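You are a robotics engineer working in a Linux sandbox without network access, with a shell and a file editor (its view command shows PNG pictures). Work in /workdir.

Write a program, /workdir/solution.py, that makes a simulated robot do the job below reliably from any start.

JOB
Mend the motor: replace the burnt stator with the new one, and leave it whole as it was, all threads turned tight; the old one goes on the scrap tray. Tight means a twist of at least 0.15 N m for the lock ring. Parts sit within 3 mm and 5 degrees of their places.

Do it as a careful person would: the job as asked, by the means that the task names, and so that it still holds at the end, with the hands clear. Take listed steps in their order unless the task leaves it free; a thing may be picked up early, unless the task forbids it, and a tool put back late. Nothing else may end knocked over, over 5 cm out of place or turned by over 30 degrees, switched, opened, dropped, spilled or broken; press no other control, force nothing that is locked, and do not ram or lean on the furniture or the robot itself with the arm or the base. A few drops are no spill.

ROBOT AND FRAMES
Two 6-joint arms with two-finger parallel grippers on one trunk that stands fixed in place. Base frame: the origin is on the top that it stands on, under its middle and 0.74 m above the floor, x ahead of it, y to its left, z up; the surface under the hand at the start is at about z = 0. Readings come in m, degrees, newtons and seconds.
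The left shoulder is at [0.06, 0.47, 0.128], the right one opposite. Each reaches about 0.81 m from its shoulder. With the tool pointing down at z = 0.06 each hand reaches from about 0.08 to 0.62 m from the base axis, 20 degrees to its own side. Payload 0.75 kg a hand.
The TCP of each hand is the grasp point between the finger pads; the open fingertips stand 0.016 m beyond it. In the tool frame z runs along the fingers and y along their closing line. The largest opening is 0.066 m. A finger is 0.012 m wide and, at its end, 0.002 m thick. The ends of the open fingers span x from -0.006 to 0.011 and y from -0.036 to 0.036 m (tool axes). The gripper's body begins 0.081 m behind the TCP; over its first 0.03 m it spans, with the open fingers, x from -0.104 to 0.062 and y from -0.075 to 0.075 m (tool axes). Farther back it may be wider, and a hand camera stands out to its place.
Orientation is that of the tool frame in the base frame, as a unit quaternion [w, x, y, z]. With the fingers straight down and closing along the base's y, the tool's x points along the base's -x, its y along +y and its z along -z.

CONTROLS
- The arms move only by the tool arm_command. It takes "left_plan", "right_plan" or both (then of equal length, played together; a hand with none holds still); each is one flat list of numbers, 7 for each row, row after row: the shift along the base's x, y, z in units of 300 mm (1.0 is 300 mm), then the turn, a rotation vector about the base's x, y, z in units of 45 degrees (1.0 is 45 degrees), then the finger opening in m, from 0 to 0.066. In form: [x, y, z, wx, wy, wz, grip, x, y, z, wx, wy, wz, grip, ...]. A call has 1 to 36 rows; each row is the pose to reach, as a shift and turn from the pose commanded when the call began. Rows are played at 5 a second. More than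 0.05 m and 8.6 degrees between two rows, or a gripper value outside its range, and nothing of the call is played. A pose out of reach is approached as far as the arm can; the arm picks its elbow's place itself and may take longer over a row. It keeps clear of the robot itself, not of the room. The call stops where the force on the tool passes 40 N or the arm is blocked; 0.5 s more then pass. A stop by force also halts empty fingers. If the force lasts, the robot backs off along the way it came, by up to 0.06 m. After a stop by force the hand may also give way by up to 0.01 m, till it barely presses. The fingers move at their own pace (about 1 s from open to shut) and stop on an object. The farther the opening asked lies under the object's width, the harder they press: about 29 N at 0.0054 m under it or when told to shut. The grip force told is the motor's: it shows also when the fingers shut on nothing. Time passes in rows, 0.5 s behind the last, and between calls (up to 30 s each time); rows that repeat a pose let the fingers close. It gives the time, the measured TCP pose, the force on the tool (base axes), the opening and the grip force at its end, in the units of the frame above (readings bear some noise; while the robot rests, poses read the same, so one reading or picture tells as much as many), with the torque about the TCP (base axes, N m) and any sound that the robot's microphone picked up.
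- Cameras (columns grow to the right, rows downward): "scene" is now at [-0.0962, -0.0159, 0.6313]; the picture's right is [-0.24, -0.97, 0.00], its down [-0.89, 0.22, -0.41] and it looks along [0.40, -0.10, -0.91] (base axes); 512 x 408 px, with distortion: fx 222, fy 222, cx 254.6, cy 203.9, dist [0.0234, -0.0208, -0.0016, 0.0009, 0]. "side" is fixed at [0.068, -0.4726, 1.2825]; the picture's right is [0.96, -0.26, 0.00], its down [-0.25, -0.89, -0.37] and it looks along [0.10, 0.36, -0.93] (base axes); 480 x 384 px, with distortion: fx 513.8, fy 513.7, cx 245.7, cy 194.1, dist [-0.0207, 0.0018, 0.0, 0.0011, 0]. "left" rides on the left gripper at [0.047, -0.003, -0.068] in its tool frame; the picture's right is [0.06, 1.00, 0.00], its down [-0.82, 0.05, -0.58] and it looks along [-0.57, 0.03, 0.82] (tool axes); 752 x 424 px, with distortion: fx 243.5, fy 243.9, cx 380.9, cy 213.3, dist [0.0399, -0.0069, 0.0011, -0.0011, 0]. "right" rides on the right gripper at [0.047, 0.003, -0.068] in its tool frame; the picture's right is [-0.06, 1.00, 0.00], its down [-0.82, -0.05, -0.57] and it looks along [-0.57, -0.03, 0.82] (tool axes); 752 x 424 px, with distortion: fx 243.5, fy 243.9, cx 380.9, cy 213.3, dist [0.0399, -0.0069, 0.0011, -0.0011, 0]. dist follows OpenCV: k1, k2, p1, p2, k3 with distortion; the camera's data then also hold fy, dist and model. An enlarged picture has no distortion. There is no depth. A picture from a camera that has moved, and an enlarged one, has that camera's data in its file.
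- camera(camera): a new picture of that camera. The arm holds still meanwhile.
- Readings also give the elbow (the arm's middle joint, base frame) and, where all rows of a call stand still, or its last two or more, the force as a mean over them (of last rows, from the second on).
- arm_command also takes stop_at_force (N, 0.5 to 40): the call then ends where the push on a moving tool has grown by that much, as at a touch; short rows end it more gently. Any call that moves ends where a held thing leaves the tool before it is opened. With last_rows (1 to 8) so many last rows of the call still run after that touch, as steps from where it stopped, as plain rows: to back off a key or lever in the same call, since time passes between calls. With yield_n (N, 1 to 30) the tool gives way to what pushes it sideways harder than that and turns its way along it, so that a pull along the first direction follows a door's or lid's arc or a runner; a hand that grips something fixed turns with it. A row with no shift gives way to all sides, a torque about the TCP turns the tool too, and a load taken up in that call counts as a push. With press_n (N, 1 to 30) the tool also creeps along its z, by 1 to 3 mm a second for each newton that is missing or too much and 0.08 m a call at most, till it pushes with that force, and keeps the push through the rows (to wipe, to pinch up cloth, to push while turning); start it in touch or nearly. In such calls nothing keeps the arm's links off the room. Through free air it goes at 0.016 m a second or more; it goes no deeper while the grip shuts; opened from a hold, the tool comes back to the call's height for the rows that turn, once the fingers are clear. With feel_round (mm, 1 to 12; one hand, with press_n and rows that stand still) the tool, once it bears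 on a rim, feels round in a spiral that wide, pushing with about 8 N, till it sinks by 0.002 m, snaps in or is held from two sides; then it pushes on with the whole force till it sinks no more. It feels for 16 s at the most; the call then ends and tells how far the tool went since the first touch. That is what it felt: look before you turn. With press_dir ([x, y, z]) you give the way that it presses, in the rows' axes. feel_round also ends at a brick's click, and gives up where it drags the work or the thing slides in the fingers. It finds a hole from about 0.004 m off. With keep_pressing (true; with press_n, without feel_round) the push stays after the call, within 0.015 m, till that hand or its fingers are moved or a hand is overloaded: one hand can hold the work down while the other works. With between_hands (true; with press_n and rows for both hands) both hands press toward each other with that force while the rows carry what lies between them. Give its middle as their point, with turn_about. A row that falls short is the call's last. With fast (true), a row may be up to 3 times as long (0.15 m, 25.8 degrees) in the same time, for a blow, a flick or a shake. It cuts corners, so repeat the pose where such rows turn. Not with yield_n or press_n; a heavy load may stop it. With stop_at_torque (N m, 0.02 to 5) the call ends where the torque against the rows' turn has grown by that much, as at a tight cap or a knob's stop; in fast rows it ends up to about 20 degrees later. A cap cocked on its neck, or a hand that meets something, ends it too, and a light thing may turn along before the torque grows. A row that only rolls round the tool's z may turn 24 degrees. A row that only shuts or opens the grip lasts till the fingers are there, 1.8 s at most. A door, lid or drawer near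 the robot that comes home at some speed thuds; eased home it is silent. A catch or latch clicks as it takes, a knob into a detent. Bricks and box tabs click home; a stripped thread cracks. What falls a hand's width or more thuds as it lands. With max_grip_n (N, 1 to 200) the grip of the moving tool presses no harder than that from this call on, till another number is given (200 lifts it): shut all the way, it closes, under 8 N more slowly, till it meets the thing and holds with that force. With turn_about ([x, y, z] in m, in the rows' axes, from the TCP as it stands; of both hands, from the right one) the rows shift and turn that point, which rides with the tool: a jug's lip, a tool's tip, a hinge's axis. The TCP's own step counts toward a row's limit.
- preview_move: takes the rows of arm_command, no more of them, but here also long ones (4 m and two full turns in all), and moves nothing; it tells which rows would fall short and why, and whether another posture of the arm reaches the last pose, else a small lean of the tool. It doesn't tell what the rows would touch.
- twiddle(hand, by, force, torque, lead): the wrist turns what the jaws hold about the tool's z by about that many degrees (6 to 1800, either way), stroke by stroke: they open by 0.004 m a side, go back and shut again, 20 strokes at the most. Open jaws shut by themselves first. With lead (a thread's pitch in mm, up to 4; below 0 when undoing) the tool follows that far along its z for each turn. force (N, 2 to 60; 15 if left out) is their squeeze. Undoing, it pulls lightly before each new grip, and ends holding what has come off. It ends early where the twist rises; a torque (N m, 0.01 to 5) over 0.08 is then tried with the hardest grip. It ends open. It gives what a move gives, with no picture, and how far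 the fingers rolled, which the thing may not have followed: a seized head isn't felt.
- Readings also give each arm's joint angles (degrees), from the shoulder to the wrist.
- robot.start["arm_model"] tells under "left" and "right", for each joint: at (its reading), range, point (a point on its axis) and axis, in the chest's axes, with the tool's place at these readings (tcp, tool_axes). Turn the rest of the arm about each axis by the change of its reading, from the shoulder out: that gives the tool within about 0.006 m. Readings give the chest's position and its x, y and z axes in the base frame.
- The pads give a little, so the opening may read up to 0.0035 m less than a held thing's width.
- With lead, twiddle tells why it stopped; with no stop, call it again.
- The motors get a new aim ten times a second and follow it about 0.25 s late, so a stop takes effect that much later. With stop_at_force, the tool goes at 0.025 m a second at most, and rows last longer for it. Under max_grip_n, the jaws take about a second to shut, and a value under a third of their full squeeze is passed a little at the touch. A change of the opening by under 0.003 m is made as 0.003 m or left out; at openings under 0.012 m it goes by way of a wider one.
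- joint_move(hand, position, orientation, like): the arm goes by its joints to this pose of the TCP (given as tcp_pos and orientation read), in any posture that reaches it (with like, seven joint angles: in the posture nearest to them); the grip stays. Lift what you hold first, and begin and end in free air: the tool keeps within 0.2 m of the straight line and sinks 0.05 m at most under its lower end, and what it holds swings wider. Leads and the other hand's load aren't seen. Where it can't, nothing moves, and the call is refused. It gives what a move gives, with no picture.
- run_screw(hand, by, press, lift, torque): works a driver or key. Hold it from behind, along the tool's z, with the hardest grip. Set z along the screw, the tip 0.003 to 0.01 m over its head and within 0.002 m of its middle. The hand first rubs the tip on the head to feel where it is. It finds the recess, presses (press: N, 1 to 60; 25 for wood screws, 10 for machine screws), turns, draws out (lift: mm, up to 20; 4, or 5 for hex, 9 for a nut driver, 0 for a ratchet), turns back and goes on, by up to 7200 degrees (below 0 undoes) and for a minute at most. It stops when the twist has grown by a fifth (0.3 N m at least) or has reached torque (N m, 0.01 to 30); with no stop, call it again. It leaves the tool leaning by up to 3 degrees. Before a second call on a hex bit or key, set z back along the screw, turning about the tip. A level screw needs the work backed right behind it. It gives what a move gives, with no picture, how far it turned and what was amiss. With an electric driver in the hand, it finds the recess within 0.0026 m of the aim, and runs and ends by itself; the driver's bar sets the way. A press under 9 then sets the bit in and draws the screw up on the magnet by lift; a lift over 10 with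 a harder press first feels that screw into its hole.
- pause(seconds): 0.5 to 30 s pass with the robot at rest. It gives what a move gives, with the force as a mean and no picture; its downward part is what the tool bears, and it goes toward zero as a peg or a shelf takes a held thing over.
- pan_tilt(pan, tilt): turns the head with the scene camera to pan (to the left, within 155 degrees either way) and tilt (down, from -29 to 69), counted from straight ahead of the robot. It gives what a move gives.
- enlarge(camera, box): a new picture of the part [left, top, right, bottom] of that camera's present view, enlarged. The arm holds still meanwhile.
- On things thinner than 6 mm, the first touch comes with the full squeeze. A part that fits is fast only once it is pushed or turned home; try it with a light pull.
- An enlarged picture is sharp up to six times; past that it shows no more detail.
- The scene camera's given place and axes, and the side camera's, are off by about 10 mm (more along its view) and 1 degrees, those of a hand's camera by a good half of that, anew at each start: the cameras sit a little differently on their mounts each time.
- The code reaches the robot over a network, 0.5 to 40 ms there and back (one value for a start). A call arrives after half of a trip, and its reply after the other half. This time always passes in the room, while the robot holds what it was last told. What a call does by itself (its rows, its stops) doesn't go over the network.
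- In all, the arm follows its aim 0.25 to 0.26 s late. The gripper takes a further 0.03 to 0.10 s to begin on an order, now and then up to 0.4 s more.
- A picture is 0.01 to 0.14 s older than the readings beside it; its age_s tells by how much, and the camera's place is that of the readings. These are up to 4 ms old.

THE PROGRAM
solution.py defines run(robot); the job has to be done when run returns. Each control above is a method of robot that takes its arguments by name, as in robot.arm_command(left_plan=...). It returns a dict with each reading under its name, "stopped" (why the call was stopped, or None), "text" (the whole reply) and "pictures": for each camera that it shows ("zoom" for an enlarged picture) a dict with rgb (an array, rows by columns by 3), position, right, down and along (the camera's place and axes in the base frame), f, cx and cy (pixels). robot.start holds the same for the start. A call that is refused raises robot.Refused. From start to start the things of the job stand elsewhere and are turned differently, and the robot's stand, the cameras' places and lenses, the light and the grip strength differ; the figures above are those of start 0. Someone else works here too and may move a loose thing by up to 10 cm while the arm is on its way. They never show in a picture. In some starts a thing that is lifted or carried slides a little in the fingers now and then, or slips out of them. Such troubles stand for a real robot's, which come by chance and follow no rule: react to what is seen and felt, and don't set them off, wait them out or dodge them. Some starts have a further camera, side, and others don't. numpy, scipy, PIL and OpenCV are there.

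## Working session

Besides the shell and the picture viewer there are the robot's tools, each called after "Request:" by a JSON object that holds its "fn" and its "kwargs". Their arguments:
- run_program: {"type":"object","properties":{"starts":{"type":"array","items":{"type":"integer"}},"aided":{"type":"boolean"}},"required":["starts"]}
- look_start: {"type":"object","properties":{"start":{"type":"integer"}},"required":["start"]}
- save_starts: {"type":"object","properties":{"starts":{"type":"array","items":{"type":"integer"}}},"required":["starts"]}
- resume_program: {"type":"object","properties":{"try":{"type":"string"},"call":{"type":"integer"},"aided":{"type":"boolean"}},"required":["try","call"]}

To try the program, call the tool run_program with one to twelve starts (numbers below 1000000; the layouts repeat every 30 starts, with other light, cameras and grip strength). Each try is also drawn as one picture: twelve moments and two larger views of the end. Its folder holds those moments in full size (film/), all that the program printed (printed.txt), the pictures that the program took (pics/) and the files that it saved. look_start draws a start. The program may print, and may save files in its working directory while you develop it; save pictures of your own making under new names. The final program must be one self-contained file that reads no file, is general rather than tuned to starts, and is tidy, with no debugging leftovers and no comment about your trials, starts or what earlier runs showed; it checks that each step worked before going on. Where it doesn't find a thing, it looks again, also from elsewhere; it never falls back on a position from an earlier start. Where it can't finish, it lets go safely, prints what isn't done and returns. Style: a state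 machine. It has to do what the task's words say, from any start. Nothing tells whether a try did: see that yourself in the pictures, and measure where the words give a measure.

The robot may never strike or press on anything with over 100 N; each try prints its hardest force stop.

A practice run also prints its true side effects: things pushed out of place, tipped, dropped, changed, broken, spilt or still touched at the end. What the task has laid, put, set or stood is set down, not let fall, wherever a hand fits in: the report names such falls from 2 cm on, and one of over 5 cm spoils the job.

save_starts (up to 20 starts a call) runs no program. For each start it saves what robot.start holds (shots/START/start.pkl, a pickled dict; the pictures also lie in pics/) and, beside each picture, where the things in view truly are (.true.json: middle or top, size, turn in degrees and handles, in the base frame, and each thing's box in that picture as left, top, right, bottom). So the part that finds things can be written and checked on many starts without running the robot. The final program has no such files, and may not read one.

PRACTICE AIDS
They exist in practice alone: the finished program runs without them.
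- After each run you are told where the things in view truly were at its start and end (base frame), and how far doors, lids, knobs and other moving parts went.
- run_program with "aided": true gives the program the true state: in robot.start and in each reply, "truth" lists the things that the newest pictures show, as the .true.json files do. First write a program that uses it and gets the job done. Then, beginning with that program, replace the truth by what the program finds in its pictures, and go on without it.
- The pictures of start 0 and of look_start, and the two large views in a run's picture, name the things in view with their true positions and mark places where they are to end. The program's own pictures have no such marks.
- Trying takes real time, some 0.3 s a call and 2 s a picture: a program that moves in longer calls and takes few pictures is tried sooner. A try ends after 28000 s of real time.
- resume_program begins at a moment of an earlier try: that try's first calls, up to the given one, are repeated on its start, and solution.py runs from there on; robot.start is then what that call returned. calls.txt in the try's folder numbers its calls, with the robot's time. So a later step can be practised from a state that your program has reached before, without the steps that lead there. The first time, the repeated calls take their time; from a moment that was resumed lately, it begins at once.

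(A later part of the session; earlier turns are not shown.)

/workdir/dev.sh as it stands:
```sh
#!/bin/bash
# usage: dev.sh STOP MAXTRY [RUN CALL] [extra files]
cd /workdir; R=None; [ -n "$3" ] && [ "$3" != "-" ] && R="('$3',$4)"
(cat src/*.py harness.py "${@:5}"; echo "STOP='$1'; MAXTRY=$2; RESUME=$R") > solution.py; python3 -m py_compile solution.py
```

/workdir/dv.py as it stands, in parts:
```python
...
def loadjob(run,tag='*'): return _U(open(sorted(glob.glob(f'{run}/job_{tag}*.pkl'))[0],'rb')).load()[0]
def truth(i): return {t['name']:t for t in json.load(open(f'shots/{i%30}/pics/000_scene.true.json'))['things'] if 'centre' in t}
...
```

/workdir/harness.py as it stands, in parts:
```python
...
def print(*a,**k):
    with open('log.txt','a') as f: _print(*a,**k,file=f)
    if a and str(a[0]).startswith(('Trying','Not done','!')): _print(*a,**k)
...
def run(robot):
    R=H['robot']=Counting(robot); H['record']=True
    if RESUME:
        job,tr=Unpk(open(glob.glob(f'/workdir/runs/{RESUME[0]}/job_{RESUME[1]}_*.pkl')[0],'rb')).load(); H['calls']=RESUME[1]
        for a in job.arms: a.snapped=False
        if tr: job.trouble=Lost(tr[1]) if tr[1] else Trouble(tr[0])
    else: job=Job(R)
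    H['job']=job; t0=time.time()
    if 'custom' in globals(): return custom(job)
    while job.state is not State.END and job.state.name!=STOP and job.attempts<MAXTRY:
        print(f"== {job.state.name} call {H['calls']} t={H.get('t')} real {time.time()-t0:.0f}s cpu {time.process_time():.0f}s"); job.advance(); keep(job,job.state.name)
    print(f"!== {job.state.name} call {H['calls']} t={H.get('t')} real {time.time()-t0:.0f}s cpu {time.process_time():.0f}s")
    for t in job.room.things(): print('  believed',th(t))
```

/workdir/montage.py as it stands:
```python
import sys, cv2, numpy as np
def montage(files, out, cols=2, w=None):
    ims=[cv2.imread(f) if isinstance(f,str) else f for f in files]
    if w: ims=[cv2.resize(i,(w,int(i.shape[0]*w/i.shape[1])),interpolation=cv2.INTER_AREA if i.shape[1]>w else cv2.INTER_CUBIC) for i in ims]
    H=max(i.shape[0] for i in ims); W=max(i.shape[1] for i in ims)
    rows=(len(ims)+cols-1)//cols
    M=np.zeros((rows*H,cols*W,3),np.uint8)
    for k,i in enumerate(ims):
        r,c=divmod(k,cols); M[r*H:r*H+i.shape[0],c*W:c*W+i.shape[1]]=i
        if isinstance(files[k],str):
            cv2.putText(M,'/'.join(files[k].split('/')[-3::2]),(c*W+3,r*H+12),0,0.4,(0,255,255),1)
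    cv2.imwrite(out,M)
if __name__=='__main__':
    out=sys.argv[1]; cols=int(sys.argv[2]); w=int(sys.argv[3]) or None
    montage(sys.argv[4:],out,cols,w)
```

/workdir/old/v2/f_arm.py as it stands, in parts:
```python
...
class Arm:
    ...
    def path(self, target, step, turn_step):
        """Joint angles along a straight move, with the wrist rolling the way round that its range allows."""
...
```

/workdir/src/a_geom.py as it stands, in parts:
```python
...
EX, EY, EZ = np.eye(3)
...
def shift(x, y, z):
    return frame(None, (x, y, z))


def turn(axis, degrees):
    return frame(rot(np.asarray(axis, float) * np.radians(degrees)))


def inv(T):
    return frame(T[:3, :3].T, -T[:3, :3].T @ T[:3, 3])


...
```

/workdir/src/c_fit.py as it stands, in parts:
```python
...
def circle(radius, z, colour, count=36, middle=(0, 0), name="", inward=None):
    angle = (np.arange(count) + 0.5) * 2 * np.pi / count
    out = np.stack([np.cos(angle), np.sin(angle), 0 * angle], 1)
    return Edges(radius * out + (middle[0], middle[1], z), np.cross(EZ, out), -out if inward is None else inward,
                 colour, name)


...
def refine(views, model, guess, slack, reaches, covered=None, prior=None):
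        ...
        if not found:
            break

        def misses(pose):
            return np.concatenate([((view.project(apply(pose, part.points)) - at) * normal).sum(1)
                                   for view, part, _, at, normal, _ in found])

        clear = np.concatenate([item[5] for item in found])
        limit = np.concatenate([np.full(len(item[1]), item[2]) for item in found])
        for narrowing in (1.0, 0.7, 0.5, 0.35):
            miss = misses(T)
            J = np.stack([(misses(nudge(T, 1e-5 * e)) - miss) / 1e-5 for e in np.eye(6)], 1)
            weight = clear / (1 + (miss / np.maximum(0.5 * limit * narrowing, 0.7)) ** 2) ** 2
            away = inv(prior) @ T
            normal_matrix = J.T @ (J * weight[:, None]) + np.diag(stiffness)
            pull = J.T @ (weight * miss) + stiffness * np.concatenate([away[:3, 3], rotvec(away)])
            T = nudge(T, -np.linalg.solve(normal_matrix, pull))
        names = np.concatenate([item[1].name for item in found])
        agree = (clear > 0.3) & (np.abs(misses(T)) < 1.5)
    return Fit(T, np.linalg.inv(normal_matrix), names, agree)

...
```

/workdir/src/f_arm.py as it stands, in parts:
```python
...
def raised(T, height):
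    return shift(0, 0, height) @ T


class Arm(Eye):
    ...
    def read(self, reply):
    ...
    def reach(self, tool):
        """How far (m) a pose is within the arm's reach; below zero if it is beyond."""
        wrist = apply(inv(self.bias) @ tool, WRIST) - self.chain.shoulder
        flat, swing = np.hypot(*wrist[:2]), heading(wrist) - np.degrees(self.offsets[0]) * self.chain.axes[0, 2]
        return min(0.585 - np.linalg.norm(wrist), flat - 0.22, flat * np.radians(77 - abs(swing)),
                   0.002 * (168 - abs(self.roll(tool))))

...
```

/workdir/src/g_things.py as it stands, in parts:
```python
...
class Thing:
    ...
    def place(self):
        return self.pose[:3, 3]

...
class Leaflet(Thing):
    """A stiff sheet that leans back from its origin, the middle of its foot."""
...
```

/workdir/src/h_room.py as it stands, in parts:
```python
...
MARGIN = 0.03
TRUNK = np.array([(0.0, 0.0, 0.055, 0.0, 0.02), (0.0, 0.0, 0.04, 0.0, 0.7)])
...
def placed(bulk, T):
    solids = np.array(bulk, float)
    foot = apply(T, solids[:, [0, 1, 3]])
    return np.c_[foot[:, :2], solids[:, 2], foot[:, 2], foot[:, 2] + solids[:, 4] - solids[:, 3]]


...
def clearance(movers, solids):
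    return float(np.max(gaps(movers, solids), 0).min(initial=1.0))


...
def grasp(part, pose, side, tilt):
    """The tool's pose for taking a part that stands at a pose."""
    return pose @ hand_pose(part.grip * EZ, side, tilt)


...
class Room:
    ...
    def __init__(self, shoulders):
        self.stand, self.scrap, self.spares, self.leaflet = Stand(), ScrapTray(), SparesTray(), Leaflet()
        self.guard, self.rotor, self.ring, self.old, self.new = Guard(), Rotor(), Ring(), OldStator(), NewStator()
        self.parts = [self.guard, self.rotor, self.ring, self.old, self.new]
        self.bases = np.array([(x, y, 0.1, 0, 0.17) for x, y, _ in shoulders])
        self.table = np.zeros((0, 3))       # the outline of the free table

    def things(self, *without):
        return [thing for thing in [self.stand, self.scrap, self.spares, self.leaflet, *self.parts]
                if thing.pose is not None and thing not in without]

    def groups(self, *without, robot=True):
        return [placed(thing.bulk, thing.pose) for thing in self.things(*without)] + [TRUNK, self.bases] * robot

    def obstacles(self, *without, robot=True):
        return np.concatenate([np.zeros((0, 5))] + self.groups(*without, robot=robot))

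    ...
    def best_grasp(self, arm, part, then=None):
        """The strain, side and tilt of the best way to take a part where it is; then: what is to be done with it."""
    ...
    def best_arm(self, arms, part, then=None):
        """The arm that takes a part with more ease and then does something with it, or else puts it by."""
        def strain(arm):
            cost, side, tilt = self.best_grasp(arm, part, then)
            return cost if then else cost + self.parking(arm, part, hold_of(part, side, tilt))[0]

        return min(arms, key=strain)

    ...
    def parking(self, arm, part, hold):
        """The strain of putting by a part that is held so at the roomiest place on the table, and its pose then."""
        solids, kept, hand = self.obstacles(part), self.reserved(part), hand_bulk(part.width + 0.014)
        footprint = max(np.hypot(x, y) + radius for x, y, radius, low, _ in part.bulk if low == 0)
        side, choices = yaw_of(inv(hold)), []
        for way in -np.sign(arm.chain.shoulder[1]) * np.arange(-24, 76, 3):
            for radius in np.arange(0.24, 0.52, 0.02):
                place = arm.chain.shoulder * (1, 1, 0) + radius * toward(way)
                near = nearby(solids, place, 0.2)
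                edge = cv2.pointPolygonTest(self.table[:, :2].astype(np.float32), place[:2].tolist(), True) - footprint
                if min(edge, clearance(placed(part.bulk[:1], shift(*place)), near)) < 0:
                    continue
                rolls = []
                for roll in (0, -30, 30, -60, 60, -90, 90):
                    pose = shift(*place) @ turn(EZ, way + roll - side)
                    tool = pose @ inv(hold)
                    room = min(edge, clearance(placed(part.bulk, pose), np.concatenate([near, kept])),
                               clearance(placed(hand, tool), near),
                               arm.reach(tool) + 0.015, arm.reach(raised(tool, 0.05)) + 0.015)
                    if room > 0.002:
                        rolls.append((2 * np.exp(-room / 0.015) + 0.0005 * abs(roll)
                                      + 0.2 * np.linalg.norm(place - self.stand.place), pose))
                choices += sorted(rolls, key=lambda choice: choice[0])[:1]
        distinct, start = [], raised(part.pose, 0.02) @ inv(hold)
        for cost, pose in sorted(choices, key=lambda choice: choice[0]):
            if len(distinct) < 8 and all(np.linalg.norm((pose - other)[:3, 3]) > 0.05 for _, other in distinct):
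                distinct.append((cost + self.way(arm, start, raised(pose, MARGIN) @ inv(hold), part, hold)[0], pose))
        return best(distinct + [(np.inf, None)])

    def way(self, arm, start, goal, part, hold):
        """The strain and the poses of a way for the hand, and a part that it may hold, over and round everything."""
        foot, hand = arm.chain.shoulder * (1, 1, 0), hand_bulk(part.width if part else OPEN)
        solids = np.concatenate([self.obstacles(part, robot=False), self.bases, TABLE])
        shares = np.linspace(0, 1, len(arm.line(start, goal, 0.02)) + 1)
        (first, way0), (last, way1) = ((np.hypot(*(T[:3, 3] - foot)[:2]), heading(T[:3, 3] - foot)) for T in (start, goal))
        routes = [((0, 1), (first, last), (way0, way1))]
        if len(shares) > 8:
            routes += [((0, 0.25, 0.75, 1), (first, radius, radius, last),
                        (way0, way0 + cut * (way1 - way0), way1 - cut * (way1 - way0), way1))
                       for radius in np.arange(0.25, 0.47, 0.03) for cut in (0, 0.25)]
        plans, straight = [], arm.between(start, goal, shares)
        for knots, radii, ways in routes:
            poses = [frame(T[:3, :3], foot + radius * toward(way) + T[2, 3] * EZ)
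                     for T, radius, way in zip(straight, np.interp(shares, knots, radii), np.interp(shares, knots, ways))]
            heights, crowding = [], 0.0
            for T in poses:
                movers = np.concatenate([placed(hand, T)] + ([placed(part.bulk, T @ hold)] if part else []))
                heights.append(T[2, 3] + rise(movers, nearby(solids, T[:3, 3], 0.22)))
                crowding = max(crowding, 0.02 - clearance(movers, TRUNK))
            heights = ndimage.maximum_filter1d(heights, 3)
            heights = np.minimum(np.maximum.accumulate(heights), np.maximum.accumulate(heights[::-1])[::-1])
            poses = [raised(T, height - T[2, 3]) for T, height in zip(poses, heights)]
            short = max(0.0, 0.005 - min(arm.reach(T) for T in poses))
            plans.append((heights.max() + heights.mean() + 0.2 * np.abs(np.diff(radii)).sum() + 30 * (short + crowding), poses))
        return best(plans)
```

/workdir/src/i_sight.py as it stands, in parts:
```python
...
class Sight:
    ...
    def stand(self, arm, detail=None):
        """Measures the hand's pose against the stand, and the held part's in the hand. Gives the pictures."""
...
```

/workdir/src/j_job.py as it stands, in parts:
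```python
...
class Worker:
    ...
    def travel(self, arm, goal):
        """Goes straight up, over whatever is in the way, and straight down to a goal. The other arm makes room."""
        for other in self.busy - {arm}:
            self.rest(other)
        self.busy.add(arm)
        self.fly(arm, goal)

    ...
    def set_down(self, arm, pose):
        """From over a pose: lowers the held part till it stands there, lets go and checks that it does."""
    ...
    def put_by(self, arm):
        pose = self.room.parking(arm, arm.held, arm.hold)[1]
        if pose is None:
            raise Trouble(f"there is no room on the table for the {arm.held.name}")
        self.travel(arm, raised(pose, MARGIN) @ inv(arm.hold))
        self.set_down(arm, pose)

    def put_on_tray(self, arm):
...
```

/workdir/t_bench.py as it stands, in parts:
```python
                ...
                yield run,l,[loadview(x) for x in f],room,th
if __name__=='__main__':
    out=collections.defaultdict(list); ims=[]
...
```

View /workdir/v/a.png

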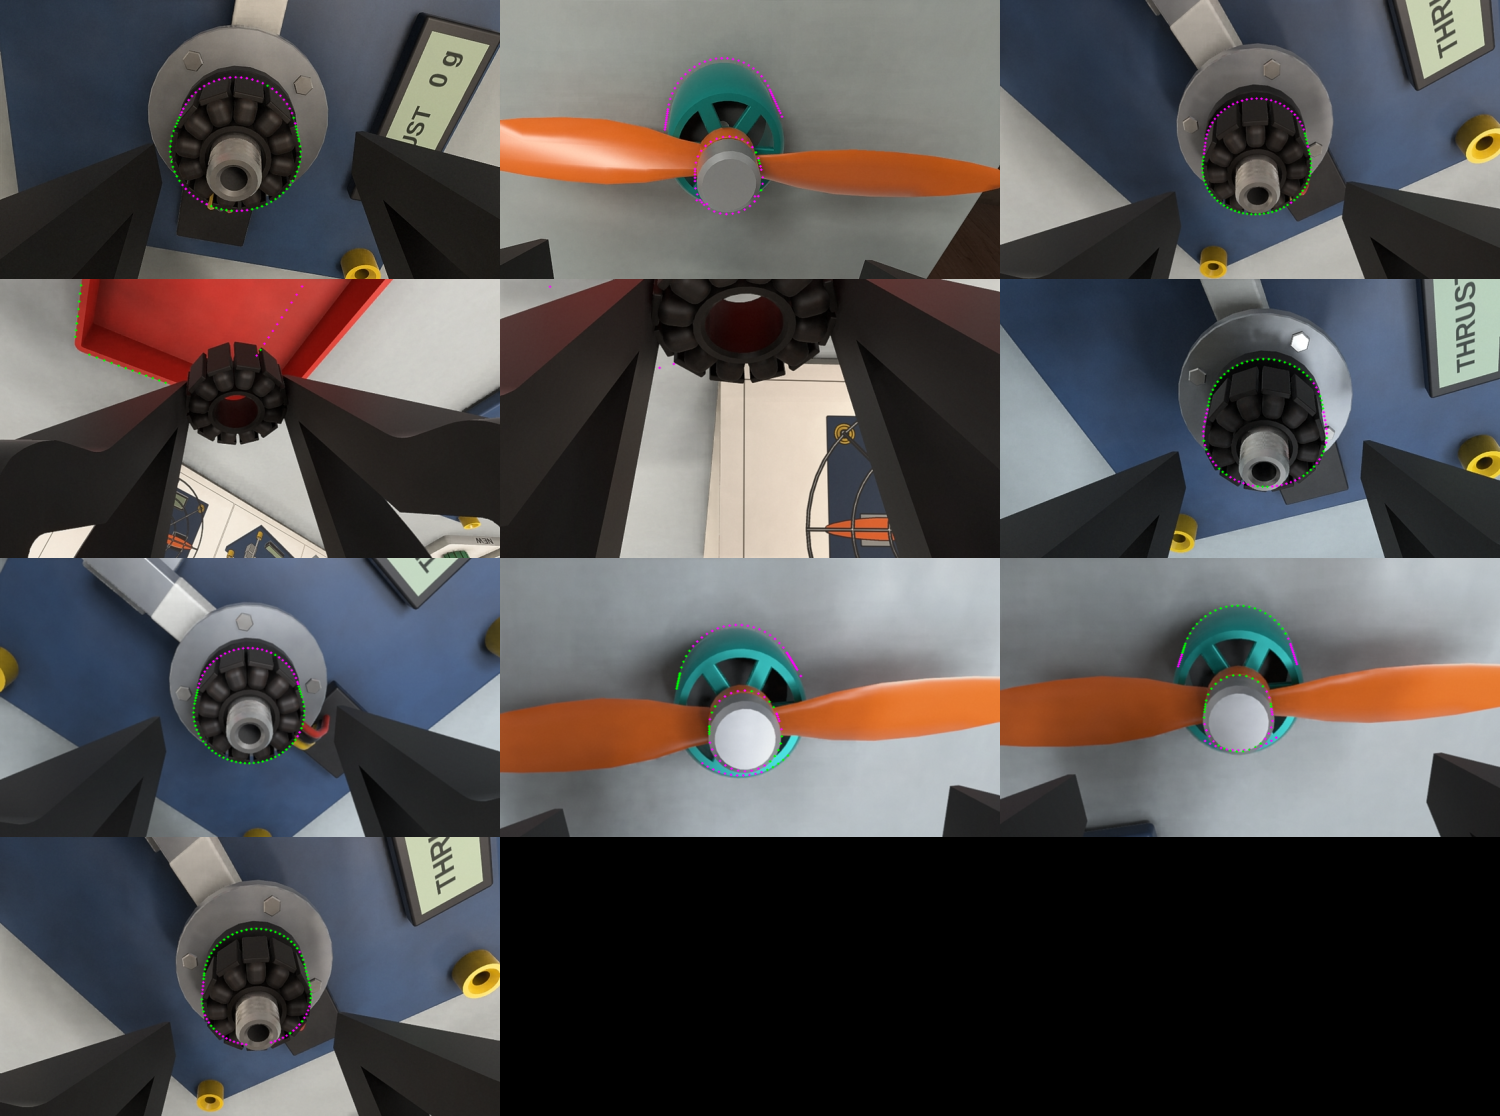

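```bash
cd /workdir && python3 - <<'EOF'
import re
p='src/c_fit.py'; s=open(p).read()
s=s.replace('''        limit = np.concatenate([np.full(len(item[1]), item[2]) for item in found])
''','''        limit = np.concatenate([np.full(len(item[1]), item[2]) for item in found])
        trust = np.concatenate([np.where((item[1].colour == "any") & (reach > 7), 0.05, 1) for item in found])
''').replace("weight = clear / (1 + (miss","weight = trust * clear / (1 + (miss")
open(p,'w').write(s)
EOF
python3 t_bench.py 'runs/03[02]*' search,locate Rotor Ring NewStator | cut -c1-330
```

```text
locate NewStator stand 0.85/62.8 0.84/62.8 0.83/62.8 0.81/62.9
locate NewStator table 0.93/5.5 0.97/5.3 0.84/5.7 0.91/4.2
locate Ring stand 0.93/77.2 0.93/78.2 0.92/79.0 0.96/79.7 0.95/80.3 0.93/80.2 0.87/80.2 0.92/79.8 0.93/79.2 0.87/78.2 0.92/77.3 0.86/77.1 0.88/77.5 0.93/78.1 0.94/79.1 0.94/79.7 0.92/77.4 0.96/78.5 0.94/79.0 0.93/79.9 0.88/79.9 0.94/80.0 0.93/79.5 0.89/78.9 0.92/77.9 0.92/77.2 0.87/77.0 0.90/77.3 0.94/78.0 0.95/78.9 0.94/79.6 0.
locate Ring table 0.97/0.6 0.98/1.0 0.99/-1.6 0.95/0.5 0.96/0.5 0.95/0.2 0.94/-0.1 1.00/-1.2 0.99/-1.4
locate Rotor stand 0.97/60.3 0.97/60.3 0.96/60.4 0.89/60.2 0.91/60.1 0.95/60.4 0.94/60.2 0.96/60.4 0.96/60.4 0.96/60.3
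locate Rotor table 0.93/-1.1 0.92/-1.6 0.91/-0.8 0.91/-0.9 0.90/-0.9 0.91/-0.3 0.93/-0.4 0.91/-0.6 0.95/-0.7 0.95/-0.8
search NewStator table 0.95/5.8 0.91/5.7 0.86/5.7 0.86/4.7
search Ring table 0.97/1.2 0.96/-0.0 0.96/0.3 0.93/-0.9
search Rotor table 0.68/5.0<_start1:548> 0.85/3.3 0.87/3.0 0.83/-0.4 0.92/-1.1 0.89/-0.9
```

```bash
cd /workdir && python3 - <<'EOF'
p='src/h_room.py'; s=open(p).read()
s=s.replace('''    def groups(self, *without, robot=True):
        return [placed(thing.bulk, thing.pose) for thing in self.things(*without)] + [TRUNK, self.bases] * robot
''','''    def walls(self):
        """What is too high to pass over: the robot's trunk, and the wall right behind the leaflet."""
        back = 0.6 if self.leaflet.pose is None else self.leaflet.place[0] + 0.2
        return np.vstack([TRUNK, (back + 10, 0, 10, 0, 2)])

    def groups(self, *without, robot=True):
        return [placed(thing.bulk, thing.pose) for thing in self.things(*without)] + [self.walls(), self.bases] * robot
''').replace("crowding = max(crowding, 0.02 - clearance(movers, TRUNK))","crowding = max(crowding, 0.02 - clearance(movers, self.walls()))")
open(p,'w').write(s)
EOF
./dev.sh GUARD_OFF 3
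```

```text
(no output)
```

Request:
{"fn": "run_program", "kwargs": {"starts": [7,8,9,10,11,12,13,14,15,16,17,18], "aided": true}}

```text
start 7: the program ran to its end; ended at 26 s after 15 calls; force stops 0; side effects: none; picture: runs/033_start7/film.png
truly, at the start (base frame, m): thrust stand middle [0.192, 0.038, 0.043], turned -82.0 degrees; new stator middle [0.284, 0.249, 0.012], turned -75.0 degrees; propeller rotor middle [0.192, 0.038, 0.087], turned -82.0 degrees; wire guard middle [0.192, 0.038, 0.085], turned -82.0 degrees; scrap tray top [0.317, -0.202, 0.004], turned -107.0 degrees; scrap tray middle [0.317, -0.202, 0.014], turned -107.0 degrees; motor leaflet middle [0.53, 0.089, 0.133], turned -87.0 degrees; spares tray middle [0.284, 0.249, 0.007], turned -75.0 degrees
truly, at the end (base frame, m): thrust stand middle [0.192, 0.038, 0.043], turned -82.0 degrees; new stator middle [0.284, 0.249, 0.012], turned -75.0 degrees; propeller rotor middle [0.192, 0.038, 0.087], turned -82.0 degrees; wire guard middle [0.192, 0.038, 0.085], turned -82.0 degrees; scrap tray top [0.317, -0.202, 0.004], turned -107.0 degrees; scrap tray middle [0.317, -0.202, 0.014], turned -107.0 degrees; spares tray middle [0.284, 0.249, 0.007], turned -75.0 degrees
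!== GUARD_OFF call 15 t=20.4 real 33s cpu 8s

start 8: the program ran to its end; ended at 27 s after 15 calls; force stops 0; side effects: none; picture: runs/033_start8/film.png
truly, at the start (base frame, m): thrust stand middle [0.243, -0.026, 0.043], turned -114.0 degrees; new stator middle [0.295, 0.237, 0.012], turned -72.0 degrees; lock ring middle [0.243, -0.026, 0.08], turned -114.0 degrees; propeller rotor middle [0.243, -0.026, 0.087], turned -114.0 degrees; wire guard middle [0.243, -0.026, 0.085], turned -114.0 degrees; burnt stator middle [0.243, -0.026, 0.069], turned -114.0 degrees; scrap tray top [0.367, -0.334, 0.004], turned -83.0 degrees; motor leaflet middle [0.539, 0.035, 0.133], turned -83.0 degrees; scrap tray middle [0.367, -0.334, 0.014], turned -83.0 degrees; spares tray middle [0.295, 0.237, 0.007], turned -72.0 degrees
truly, at the end (base frame, m): thrust stand middle [0.243, -0.026, 0.043], turned -114.0 degrees; new stator middle [0.295, 0.237, 0.012], turned -72.0 degrees; propeller rotor middle [0.243, -0.026, 0.087], turned -114.0 degrees; wire guard middle [0.243, -0.026, 0.085], turned -114.0 degrees; scrap tray top [0.367, -0.334, 0.004], turned -83.0 degrees; scrap tray middle [0.367, -0.334, 0.014], turned -83.0 degrees; spares tray middle [0.295, 0.237, 0.007], turned -72.0 degrees
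!== GUARD_OFF call 15 t=20.5 real 36s cpu 8s

start 9: the program ran to its end; ended at 27 s after 15 calls; force stops 0; side effects: none; picture: runs/033_start9/film.png
truly, at the start (base frame, m): thrust stand middle [0.221, -0.063, 0.043], turned -103.0 degrees; new stator middle [0.255, 0.213, 0.012], turned -96.0 degrees; lock ring middle [0.221, -0.063, 0.08], turned -103.0 degrees; propeller rotor middle [0.221, -0.063, 0.087], turned -103.0 degrees; wire guard middle [0.221, -0.063, 0.085], turned -103.0 degrees; scrap tray top [0.25, -0.29, 0.004], turned -124.0 degrees; motor leaflet middle [0.484, -0.07, 0.133], turned -87.0 degrees; scrap tray middle [0.25, -0.29, 0.014], turned -124.0 degrees; spares tray middle [0.255, 0.213, 0.007], turned -96.0 degrees
truly, at the end (base frame, m): thrust stand middle [0.221, -0.063, 0.043], turned -103.0 degrees; new stator middle [0.255, 0.213, 0.012], turned -96.0 degrees; lock ring middle [0.221, -0.063, 0.08], turned -103.0 degrees; propeller rotor middle [0.221, -0.063, 0.087], turned -103.0 degrees; wire guard middle [0.221, -0.063, 0.085], turned -103.0 degrees; scrap tray top [0.25, -0.29, 0.004], turned -124.0 degrees; scrap tray middle [0.25, -0.29, 0.014], turned -124.0 degrees; spares tray middle [0.255, 0.213, 0.007], turned -96.0 degrees
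!== GUARD_OFF call 15 t=20.5 real 34s cpu 8s

start 10: the program ran to its end; ended at 27 s after 15 calls; force stops 0; side effects: none; picture: runs/033_start10/film.png
truly, at the start (base frame, m): thrust stand middle [0.26, 0.037, 0.043], turned -93.0 degrees; new stator middle [0.275, 0.28, 0.012], turned -125.0 degrees; lock ring middle [0.26, 0.037, 0.08], turned -93.0 degrees; propeller rotor middle [0.26, 0.037, 0.087], turned -93.0 degrees; wire guard middle [0.26, 0.037, 0.085], turned -93.0 degrees; burnt stator middle [0.26, 0.037, 0.069], turned -93.0 degrees; scrap tray top [0.287, -0.206, 0.004], turned -98.0 degrees; spares tray middle [0.275, 0.28, 0.007], turned -125.0 degrees; motor leaflet middle [0.516, -0.086, 0.133], turned -93.0 degrees; scrap tray middle [0.287, -0.206, 0.014], turned -98.0 degrees
truly, at the end (base frame, m): thrust stand middle [0.26, 0.037, 0.043], turned -93.0 degrees; new stator middle [0.275, 0.28, 0.012], turned -125.0 degrees; lock ring middle [0.26, 0.037, 0.08], turned -93.0 degrees; propeller rotor middle [0.26, 0.037, 0.087], turned -93.0 degrees; wire guard middle [0.26, 0.037, 0.085], turned -93.0 degrees; scrap tray top [0.287, -0.206, 0.004], turned -98.0 degrees; spares tray middle [0.275, 0.28, 0.007], turned -125.0 degrees; scrap tray middle [0.287, -0.206, 0.014], turned -98.0 degrees
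!== GUARD_OFF call 15 t=20.8 real 30s cpu 8s

start 11: the program ran to its end; ended at 27 s after 15 calls; force stops 0; side effects: none; picture: runs/033_start11/film.png
truly, at the start (base frame, m): thrust stand middle [0.285, -0.005, 0.043], turned -140.0 degrees; new stator middle [0.352, 0.252, 0.012], turned -65.0 degrees; lock ring middle [0.285, -0.005, 0.08], turned -140.0 degrees; propeller rotor middle [0.285, -0.005, 0.087], turned -140.0 degrees; wire guard middle [0.285, -0.005, 0.085], turned -140.0 degrees; scrap tray top [0.278, -0.267, 0.004], turned -51.0 degrees; motor leaflet middle [0.554, -0.074, 0.133], turned -89.0 degrees; scrap tray middle [0.278, -0.267, 0.014], turned -51.0 degrees; spares tray middle [0.352, 0.252, 0.007], turned -65.0 degrees
truly, at the end (base frame, m): thrust stand middle [0.285, -0.005, 0.043], turned -140.0 degrees; new stator middle [0.352, 0.252, 0.012], turned -65.0 degrees; propeller rotor middle [0.285, -0.005, 0.087], turned -140.0 degrees; wire guard middle [0.285, -0.005, 0.085], turned -140.0 degrees; scrap tray top [0.278, -0.267, 0.004], turned -51.0 degrees; scrap tray middle [0.278, -0.267, 0.014], turned -51.0 degrees; spares tray middle [0.352, 0.252, 0.007], turned -65.0 degrees
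!== GUARD_OFF call 15 t=20.6 real 33s cpu 8s

start 12: the program ran to its end; ended at 28 s after 15 calls; force stops 0; side effects: none; picture: runs/033_start12/film.png
truly, at the start (base frame, m): thrust stand middle [0.196, 0.067, 0.043], turned -110.0 degrees; new stator middle [0.247, 0.282, 0.012], turned -76.0 degrees; propeller rotor middle [0.196, 0.067, 0.087], turned -110.0 degrees; wire guard middle [0.196, 0.067, 0.085], turned -110.0 degrees; scrap tray top [0.212, -0.177, 0.004], turned -86.0 degrees; motor leaflet middle [0.466, 0.085, 0.133], turned -91.0 degrees; scrap tray middle [0.212, -0.177, 0.014], turned -86.0 degrees; spares tray middle [0.247, 0.282, 0.007], turned -76.0 degrees
truly, at the end (base frame, m): thrust stand middle [0.196, 0.067, 0.043], turned -110.0 degrees; new stator middle [0.247, 0.282, 0.012], turned -76.0 degrees; propeller rotor middle [0.196, 0.067, 0.087], turned -110.0 degrees; wire guard middle [0.196, 0.067, 0.085], turned -110.0 degrees; scrap tray top [0.212, -0.177, 0.004], turned -86.0 degrees; spares tray middle [0.247, 0.282, 0.007], turned -76.0 degrees; scrap tray middle [0.212, -0.177, 0.014], turned -86.0 degrees
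!== GUARD_OFF call 15 t=22.2 real 38s cpu 8s

start 13: the program ran to its end; ended at 26 s after 15 calls; force stops 0; side effects: none; picture: runs/033_start13/film.png
truly, at the start (base frame, m): thrust stand middle [0.306, -0.054, 0.043], turned -102.0 degrees; new stator middle [0.343, 0.178, 0.012], turned -109.0 degrees; lock ring middle [0.306, -0.054, 0.08], turned -102.0 degrees; propeller rotor middle [0.306, -0.054, 0.087], turned -102.0 degrees; wire guard middle [0.306, -0.054, 0.085], turned -102.0 degrees; burnt stator middle [0.306, -0.054, 0.069], turned -102.0 degrees; scrap tray top [0.288, -0.309, 0.004], turned -73.0 degrees; scrap tray middle [0.288, -0.309, 0.014], turned -73.0 degrees; spares tray middle [0.343, 0.178, 0.007], turned -109.0 degrees; motor leaflet middle [0.558, -0.03, 0.133], turned -87.0 degrees
truly, at the end (base frame, m): thrust stand middle [0.306, -0.054, 0.043], turned -102.0 degrees; new stator middle [0.343, 0.178, 0.012], turned -109.0 degrees; propeller rotor middle [0.306, -0.054, 0.087], turned -102.0 degrees; wire guard middle [0.306, -0.054, 0.085], turned -102.0 degrees; scrap tray top [0.288, -0.309, 0.004], turned -73.0 degrees; scrap tray middle [0.288, -0.309, 0.014], turned -73.0 degrees; spares tray middle [0.343, 0.178, 0.007], turned -109.0 degrees
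!== GUARD_OFF call 15 t=20.1 real 36s cpu 7s

start 14: the program ran to its end; ended at 26 s after 15 calls; force stops 0; side effects: none; picture: runs/033_start14/film.png
truly, at the start (base frame, m): thrust stand middle [0.263, 0.073, 0.043], turned -122.0 degrees; new stator middle [0.337, 0.332, 0.012], turned -109.0 degrees; propeller rotor middle [0.263, 0.073, 0.087], turned -122.0 degrees; wire guard middle [0.263, 0.073, 0.085], turned -122.0 degrees; scrap tray top [0.38, -0.225, 0.004], turned -102.0 degrees; scrap tray middle [0.38, -0.225, 0.014], turned -102.0 degrees; spares tray middle [0.337, 0.332, 0.007], turned -109.0 degrees; motor leaflet middle [0.542, 0.094, 0.133], turned -95.0 degrees
truly, at the end (base frame, m): thrust stand middle [0.263, 0.073, 0.043], turned -122.0 degrees; new stator middle [0.337, 0.332, 0.012], turned -109.0 degrees; propeller rotor middle [0.263, 0.073, 0.087], turned -122.0 degrees; wire guard middle [0.263, 0.073, 0.085], turned -122.0 degrees; scrap tray top [0.38, -0.225, 0.004], turned -102.0 degrees; spares tray middle [0.337, 0.332, 0.007], turned -109.0 degrees; scrap tray middle [0.38, -0.225, 0.014], turned -102.0 degrees
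!== GUARD_OFF call 15 t=20.1 real 39s cpu 8s

start 15: the program ran to its end; ended at 27 s after 15 calls; force stops 0; side effects: none; picture: runs/033_start15/film.png
truly, at the start (base frame, m): thrust stand middle [0.25, -0.041, 0.043], turned -58.0 degrees; new stator middle [0.305, 0.226, 0.012], turned -104.0 degrees; lock ring middle [0.25, -0.041, 0.08], turned -58.0 degrees; propeller rotor middle [0.25, -0.041, 0.087], turned -58.0 degrees; wire guard middle [0.25, -0.041, 0.085], turned -58.0 degrees; burnt stator middle [0.25, -0.041, 0.069], turned -58.0 degrees; scrap tray top [0.263, -0.338, 0.004], turned -119.0 degrees; scrap tray middle [0.263, -0.338, 0.014], turned -119.0 degrees; motor leaflet middle [0.549, -0.009, 0.133], turned -86.0 degrees; spares tray middle [0.305, 0.226, 0.007], turned -104.0 degrees
truly, at the end (base frame, m): thrust stand middle [0.25, -0.041, 0.043], turned -58.0 degrees; new stator middle [0.305, 0.226, 0.012], turned -104.0 degrees; propeller rotor middle [0.25, -0.041, 0.087], turned -58.0 degrees; wire guard middle [0.25, -0.041, 0.085], turned -58.0 degrees; scrap tray top [0.263, -0.338, 0.004], turned -119.0 degrees; scrap tray middle [0.263, -0.338, 0.014], turned -119.0 degrees; spares tray middle [0.305, 0.226, 0.007], turned -104.0 degrees
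!== GUARD_OFF call 15 t=21.2 real 34s cpu 7s

start 16: the program ran to its end; ended at 26 s after 15 calls; force stops 0; side effects: none; picture: runs/033_start16/film.png
truly, at the start (base frame, m): thrust stand middle [0.202, 0.023, 0.043], turned -115.0 degrees; new stator middle [0.24, 0.258, 0.012], turned -98.0 degrees; lock ring middle [0.202, 0.023, 0.08], turned -115.0 degrees; propeller rotor middle [0.202, 0.023, 0.087], turned -115.0 degrees; wire guard middle [0.202, 0.023, 0.085], turned -115.0 degrees; scrap tray top [0.168, -0.249, 0.004], turned -122.0 degrees; motor leaflet middle [0.464, 0.005, 0.133], turned -88.0 degrees; spares tray middle [0.24, 0.258, 0.007], turned -98.0 degrees; scrap tray middle [0.168, -0.249, 0.014], turned -122.0 degrees
truly, at the end (base frame, m): thrust stand middle [0.202, 0.023, 0.043], turned -115.0 degrees; new stator middle [0.24, 0.258, 0.012], turned -98.0 degrees; lock ring middle [0.202, 0.023, 0.08], turned -115.0 degrees; propeller rotor middle [0.202, 0.023, 0.087], turned -115.0 degrees; wire guard middle [0.202, 0.023, 0.085], turned -115.0 degrees; scrap tray top [0.168, -0.249, 0.004], turned -122.0 degrees; spares tray middle [0.24, 0.258, 0.007], turned -98.0 degrees; scrap tray middle [0.168, -0.249, 0.014], turned -122.0 degrees
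!== GUARD_OFF call 15 t=20.3 real 33s cpu 8s

start 17: the program ran to its end; ended at 27 s after 15 calls; force stops 0; side effects: none; picture: runs/033_start17/film.png
truly, at the start (base frame, m): thrust stand middle [0.29, -0.036, 0.043], turned -142.0 degrees; new stator middle [0.33, 0.23, 0.012], turned -110.0 degrees; lock ring middle [0.29, -0.036, 0.08], turned -142.0 degrees; propeller rotor middle [0.29, -0.036, 0.087], turned -142.0 degrees; wire guard middle [0.29, -0.036, 0.085], turned -142.0 degrees; burnt stator middle [0.29, -0.036, 0.069], turned -142.0 degrees; scrap tray top [0.443, -0.311, 0.004], turned -106.0 degrees; motor leaflet middle [0.564, 0.057, 0.133], turned -89.0 degrees; spares tray middle [0.33, 0.23, 0.007], turned -110.0 degrees; scrap tray middle [0.443, -0.311, 0.014], turned -106.0 degrees
truly, at the end (base frame, m): thrust stand middle [0.29, -0.036, 0.043], turned -142.0 degrees; new stator middle [0.33, 0.23, 0.012], turned -110.0 degrees; propeller rotor middle [0.29, -0.036, 0.087], turned -142.0 degrees; wire guard middle [0.29, -0.036, 0.085], turned -142.0 degrees; scrap tray top [0.443, -0.311, 0.004], turned -106.0 degrees; scrap tray middle [0.443, -0.311, 0.014], turned -106.0 degrees; spares tray middle [0.33, 0.23, 0.007], turned -110.0 degrees
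!== GUARD_OFF call 15 t=21.0 real 34s cpu 8s

start 18: the program ran to its end; ended at 27 s after 15 calls; force stops 0; side effects: none; picture: runs/033_start18/film.png
truly, at the start (base frame, m): thrust stand middle [0.26, 0.052, 0.043], turned -42.0 degrees; new stator middle [0.34, 0.321, 0.012], turned -115.0 degrees; lock ring middle [0.26, 0.052, 0.08], turned -42.0 degrees; propeller rotor middle [0.26, 0.052, 0.087], turned -42.0 degrees; wire guard middle [0.26, 0.052, 0.085], turned -42.0 degrees; scrap tray top [0.358, -0.233, 0.004], turned -105.0 degrees; scrap tray middle [0.358, -0.233, 0.014], turned -105.0 degrees; spares tray middle [0.34, 0.321, 0.007], turned -115.0 degrees; motor leaflet middle [0.585, 0.072, 0.133], turned -81.0 degrees
truly, at the end (base frame, m): thrust stand middle [0.26, 0.052, 0.043], turned -42.0 degrees; new stator middle [0.34, 0.321, 0.012], turned -115.0 degrees; propeller rotor middle [0.26, 0.052, 0.087], turned -42.0 degrees; wire guard middle [0.26, 0.052, 0.085], turned -42.0 degrees; scrap tray top [0.358, -0.233, 0.004], turned -105.0 degrees; spares tray middle [0.34, 0.321, 0.007], turned -115.0 degrees; scrap tray middle [0.358, -0.233, 0.014], turned -105.0 degrees
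!== GUARD_OFF call 15 t=20.7 real 37s cpu 8s
```

```bash
cd /workdir && cat > t_room.py <<'EOF'
from dv import *
import time
def P(t,z=0): return shift(t['centre'][0],t['centre'][1],z)@turn(EZ,t['yaw'])
def px(p): return (int((.7-p[1])*280),int((.78-p[0])*280))
def draw(im,S,col):
    for x,y,r,lo,hi in S: cv2.circle(im,px((x,y)),max(1,int(r*280)),col,1)
ims=[]
def survey(i):
    return loadjob(os.path.dirname(sorted(glob.glob(f'runs/0[23][0-9]_start{i}/job_*_GUARD_OFF.pkl'))[-1]),'*_GUARD_OFF')
if __name__=='__main__':
  for i in [int(a) for a in sys.argv[1:]] or range(20):
    job=survey(i); room=job.room; T=truth(i); t0=time.time(); l,rr=job.arms
    for a in job.arms: a.snapped=False
    lf=P(T['motor leaflet'])@turn(EZ,90)@shift(-.097,0,0); off=room.stand.place[:2]-T['thrust stand']['centre'][:2]
    im=np.full((250,392,3),255,np.uint8); draw(im,placed(Leaflet.bulk,room.leaflet.pose)[::9],(0,0,0)); draw(im,np.r_[room.walls(),room.bases],(0,0,0))
    out=f'{i:2d} lf{((room.leaflet.place[:2]-lf[:2,3]-off)*1000).round().astype(int)}'
    for p in room.parts[:3]:
        a=room.best_arm(job.arms,p); cost,side,tilt=room.best_grasp(a,p); G=grasp(p,p.pose,side,tilt); hold=inv(G)@p.pose
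        pc,pose=room.parking(a,p,hold)
        if pose is None: out+=' NOROOM'; break
        W=room.way(a,raised(G,.02),raised(pose@inv(hold),.03),p,hold)[1]
        out+=f' | {a.name[0]} {cost:.1f}+{pc:.1f} t{tilt:2d} z{max(w[2,3] for w in W)-.016:.2f} re{min(a.reach(w) for w in W)*1000:3.0f} rm{clearance(placed(p.bulk,pose),room.obstacles(p))*1000:3.0f}'
        cv2.polylines(im,[np.array([px(w[:3,3]) for w in W])],False,(255,0,255)); p.pose=pose
    for t in room.things(room.leaflet): draw(im,placed(t.bulk,t.pose),(0,0,255) if t in room.parts else (255,0,0))
    cv2.polylines(im,[np.array([px(w) for w in room.table])],True,(0,200,0))
    for p,then in ((room.old,room.best_drop),(room.new,room.best_seat)):
        arm=room.best_arm(job.arms,p,then); cost,side,tilt=room.best_grasp(arm,p,then)
        out+=f' | {arm.name[0]} {cost:.1f} t{tilt}'
    print(out,f'{time.time()-t0:.0f}s',flush=True); cv2.putText(im,str(i),(5,15),0,.5,(0,0,0)); ims.append(im)
  while len(ims)%4: ims.append(im*0)
  cv2.imwrite('v/a.png',np.vstack([np.hstack(ims[k:k+4]) for k in range(0,len(ims),4)]))
EOF
python3 t_room.py
```

```text
 0 lf[3 3] | r 0.1+0.8 t20 z0.26 re 57 rm 55 | l 0.0+0.5 t 8 z0.16 re 51 rm105 | l 0.0+0.4 t 0 z0.12 re 33 rm 98 | r 0.6 t0 | l 0.9 t0 14s
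 1 lf[-10  43] | r 0.1+0.7 t20 z0.27 re 36 rm 46 | l 0.0+0.5 t 8 z0.16 re 39 rm 98 | l 0.0+0.4 t 0 z0.12 re 32 rm 49 | r 0.6 t0 | l 0.9 t0 16s
 2 lf[0 1] | l 0.0+0.8 t15 z0.27 re 61 rm 71 | l 0.0+0.4 t 0 z0.16 re 54 rm 52 | l 0.0+0.5 t 0 z0.12 re 22 rm 42 | r 0.7 t20 | l 0.6 t0 15s
 3 lf[-108 -423] | l 0.3+2.1 t20 z0.21 re  1 rm 18 | l 0.1+0.8 t-8 z0.16 re 17 rm 31 | l 0.1+0.6 t 0 z0.12 re 29 rm 44 | r 0.9 t15 | l 1.0 t0 11s
 4 lf[-186 -112] | l 0.3+2.0 t20 z0.31 re-14 rm 17 | l 0.1+0.5 t 8 z0.16 re 25 rm 54 | r 0.1+0.6 t 0 z0.12 re 11 rm 43 | r 6.5 t20 | l 1.1 t10 14s
 5 lf[ -71 -106] | r 0.0+1.9 t20 z0.43 re 20 rm 18 | r 0.0+0.6 t-8 z0.16 re 27 rm 36 | l 0.3+0.4 t 0 z0.12 re 12 rm152 | r 4.1 t20 | l 1.0 t10 12s
 6 lf[ 5 10] | r 0.0+1.3 t 0 z0.27 re 30 rm 39 | r 0.0+1.0 t 0 z0.16 re 19 rm 18 | r 0.0+1.3 t 0 z0.12 re 18 rm 14 | r 0.7 t0 | l 1.1 t20 13s
 7 lf[3 3] | l 0.0+0.9 t20 z0.27 re 28 rm 46 | l 0.0+0.6 t-8 z0.16 re 38 rm 37 | r 0.2+0.4 t 0 z0.12 re 15 rm107 | r 0.7 t10 | l 0.7 t0 14s
 8 lf[2 1] | r 0.0+0.9 t20 z0.26 re 29 rm 35 | r 0.0+0.5 t 0 z0.16 re 56 rm106 | r 0.0+0.5 t 0 z0.12 re 63 rm 84 | r 0.6 t0 | l 0.9 t10 15s
 9 lf[10  2] | r 0.0+0.7 t15 z0.26 re 13 rm 75 | r 0.0+1.0 t 0 z0.16 re  9 rm 18 | r 0.0+1.1 t 0 z0.12 re 61 rm 24 | r 0.7 t0 | l 1.0 t15 15s
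10 lf[4 9] | l 0.0+0.7 t15 z0.22 re 39 rm 46 | l 0.0+0.7 t 0 z0.16 re 44 rm 28 | r 0.2+0.4 t 0 z0.12 re 16 rm167 | r 0.7 t10 | l 0.9 t0 16s
11 lf[13 11] | r 0.1+0.9 t20 z0.27 re 22 rm 64 | l 0.1+0.4 t 8 z0.16 re 23 rm124 | r 0.0+0.4 t 0 z0.12 re 30 rm 78 | r 0.6 t0 | l 0.8 t10 14s
12 lf[ 7 -4] | l 0.1+0.8 t20 z0.27 re 11 rm 78 | l 0.0+1.0 t-8 z0.16 re 11 rm 18 | r 0.4+0.4 t 0 z0.12 re  7 rm166 | r 0.7 t10 | l 1.0 t0 15s
13 lf[14  5] | r 0.0+0.6 t20 z0.22 re 22 rm 78 | r 0.0+0.5 t 0 z0.16 re 41 rm 46 | r 0.0+0.6 t 0 z0.12 re 15 rm 47 | r 0.6 t0 | l 0.8 t20 15s
14 lf[7 1] | l 0.0+0.9 t15 z0.26 re 38 rm 62 | l 0.0+0.5 t 0 z0.16 re 37 rm 61 | l 0.0+0.6 t 0 z0.12 re 21 rm 39 | r 0.7 t20 | l 0.8 t0 14s
15 lf[ 0 -2] | r 0.0+0.7 t15 z0.26 re 38 rm 68 | r 0.0+0.5 t 0 z0.16 re 61 rm 40 | r 0.0+0.5 t 0 z0.12 re 21 rm 43 | r 0.8 t20 | l 0.8 t15 15s
16 lf[9 7] | l 0.0+0.7 t15 z0.27 re 38 rm 55 | r 0.2+0.4 t-8 z0.16 re 14 rm142 | r 0.1+0.5 t 0 z0.12 re 22 rm 55 | r 0.7 t0 | l 0.9 t0 15s
17 lf[4 0] | r 0.0+0.8 t20 z0.26 re 39 rm 41 | r 0.0+0.5 t 0 z0.16 re 42 rm103 | r 0.0+0.4 t 0 z0.12 re 42 rm 99 | r 0.6 t0 | l 1.0 t15 16s
18 lf[2 4] | l 0.0+0.8 t20 z0.27 re 22 rm 68 | l 0.0+0.4 t 0 z0.16 re 39 rm 58 | l 0.0+0.5 t 0 z0.12 re 41 rm111 | r 0.7 t15 | l 1.0 t0 15s
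19 lf[3 2] | r 0.0+0.9 t10 z0.31 re 25 rm 51 | r 0.0+0.7 t 0 z0.16 re 20 rm 31 | r 0.0+0.8 t 0 z0.12 re 58 rm 45 | r 0.7 t0 | l 0.8 t15 14s
```

View /workdir/v/a.png

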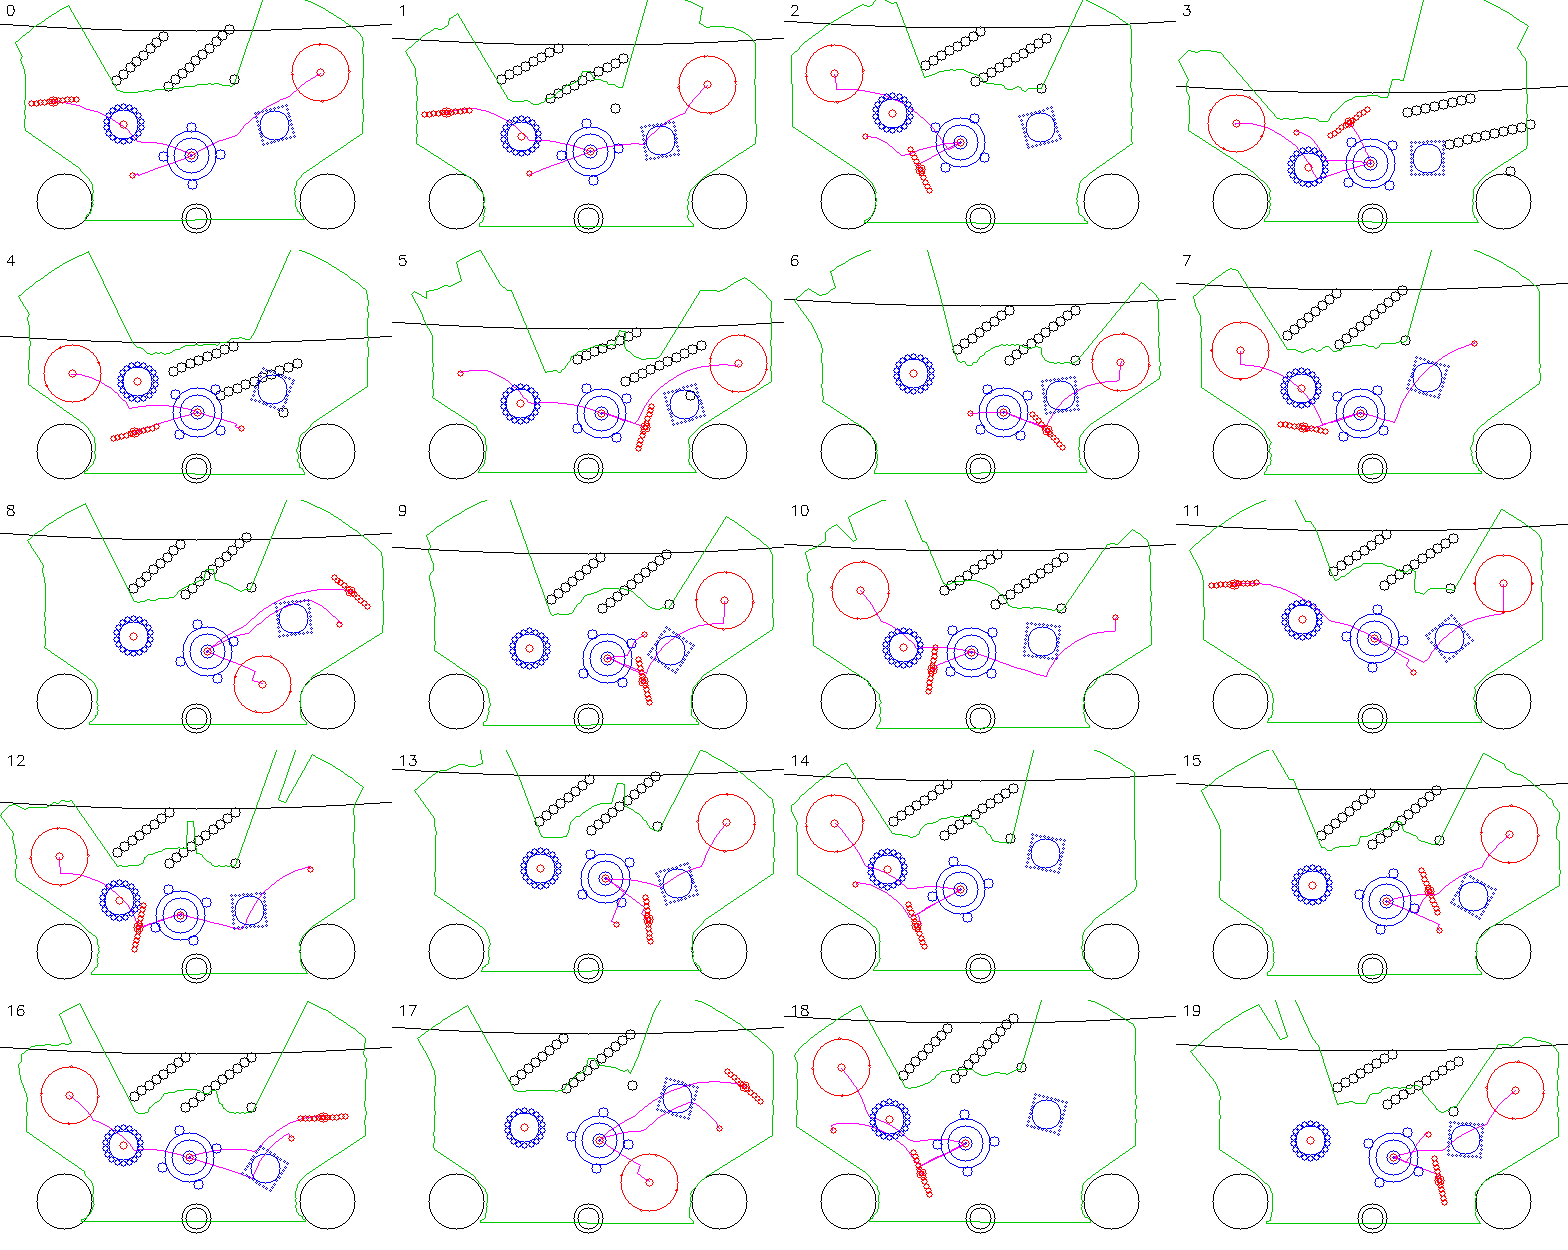

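```bash
cd /workdir && python3 - <<'EOF'
p='src/h_room.py'; s=open(p).read()
s=s.replace('''        self.table = np.zeros((0, 3))       # the outline of the free table
''','''        self.table = np.zeros((0, 3))       # the outline of the free table
        self.shunned = []                   # places where putting something by has failed
''').replace('''                    if room > 0.002:
                        rolls.append((2 * np.exp(-room / 0.015) + 0.0005 * abs(roll)
''','''                    if room > 0.002:
                        rolls.append((2 * np.exp(-room / 0.015) + 0.0005 * abs(roll)
                                      + sum(np.linalg.norm(place - other) < 0.07 for other in self.shunned)
''')
open(p,'w').write(s)
p='src/j_job.py'; s=open(p).read()
s=s.replace('''        self.travel(arm, raised(pose, MARGIN) @ inv(arm.hold))
        self.set_down(arm, pose)
''','''        self.room.shunned.append(pose[:3, 3])
        self.travel(arm, raised(pose, MARGIN) @ inv(arm.hold))
        self.set_down(arm, pose)
        self.room.shunned.pop()
''')
open(p,'w').write(s)
EOF
./dev.sh END 4
```

```text
(no output)
```

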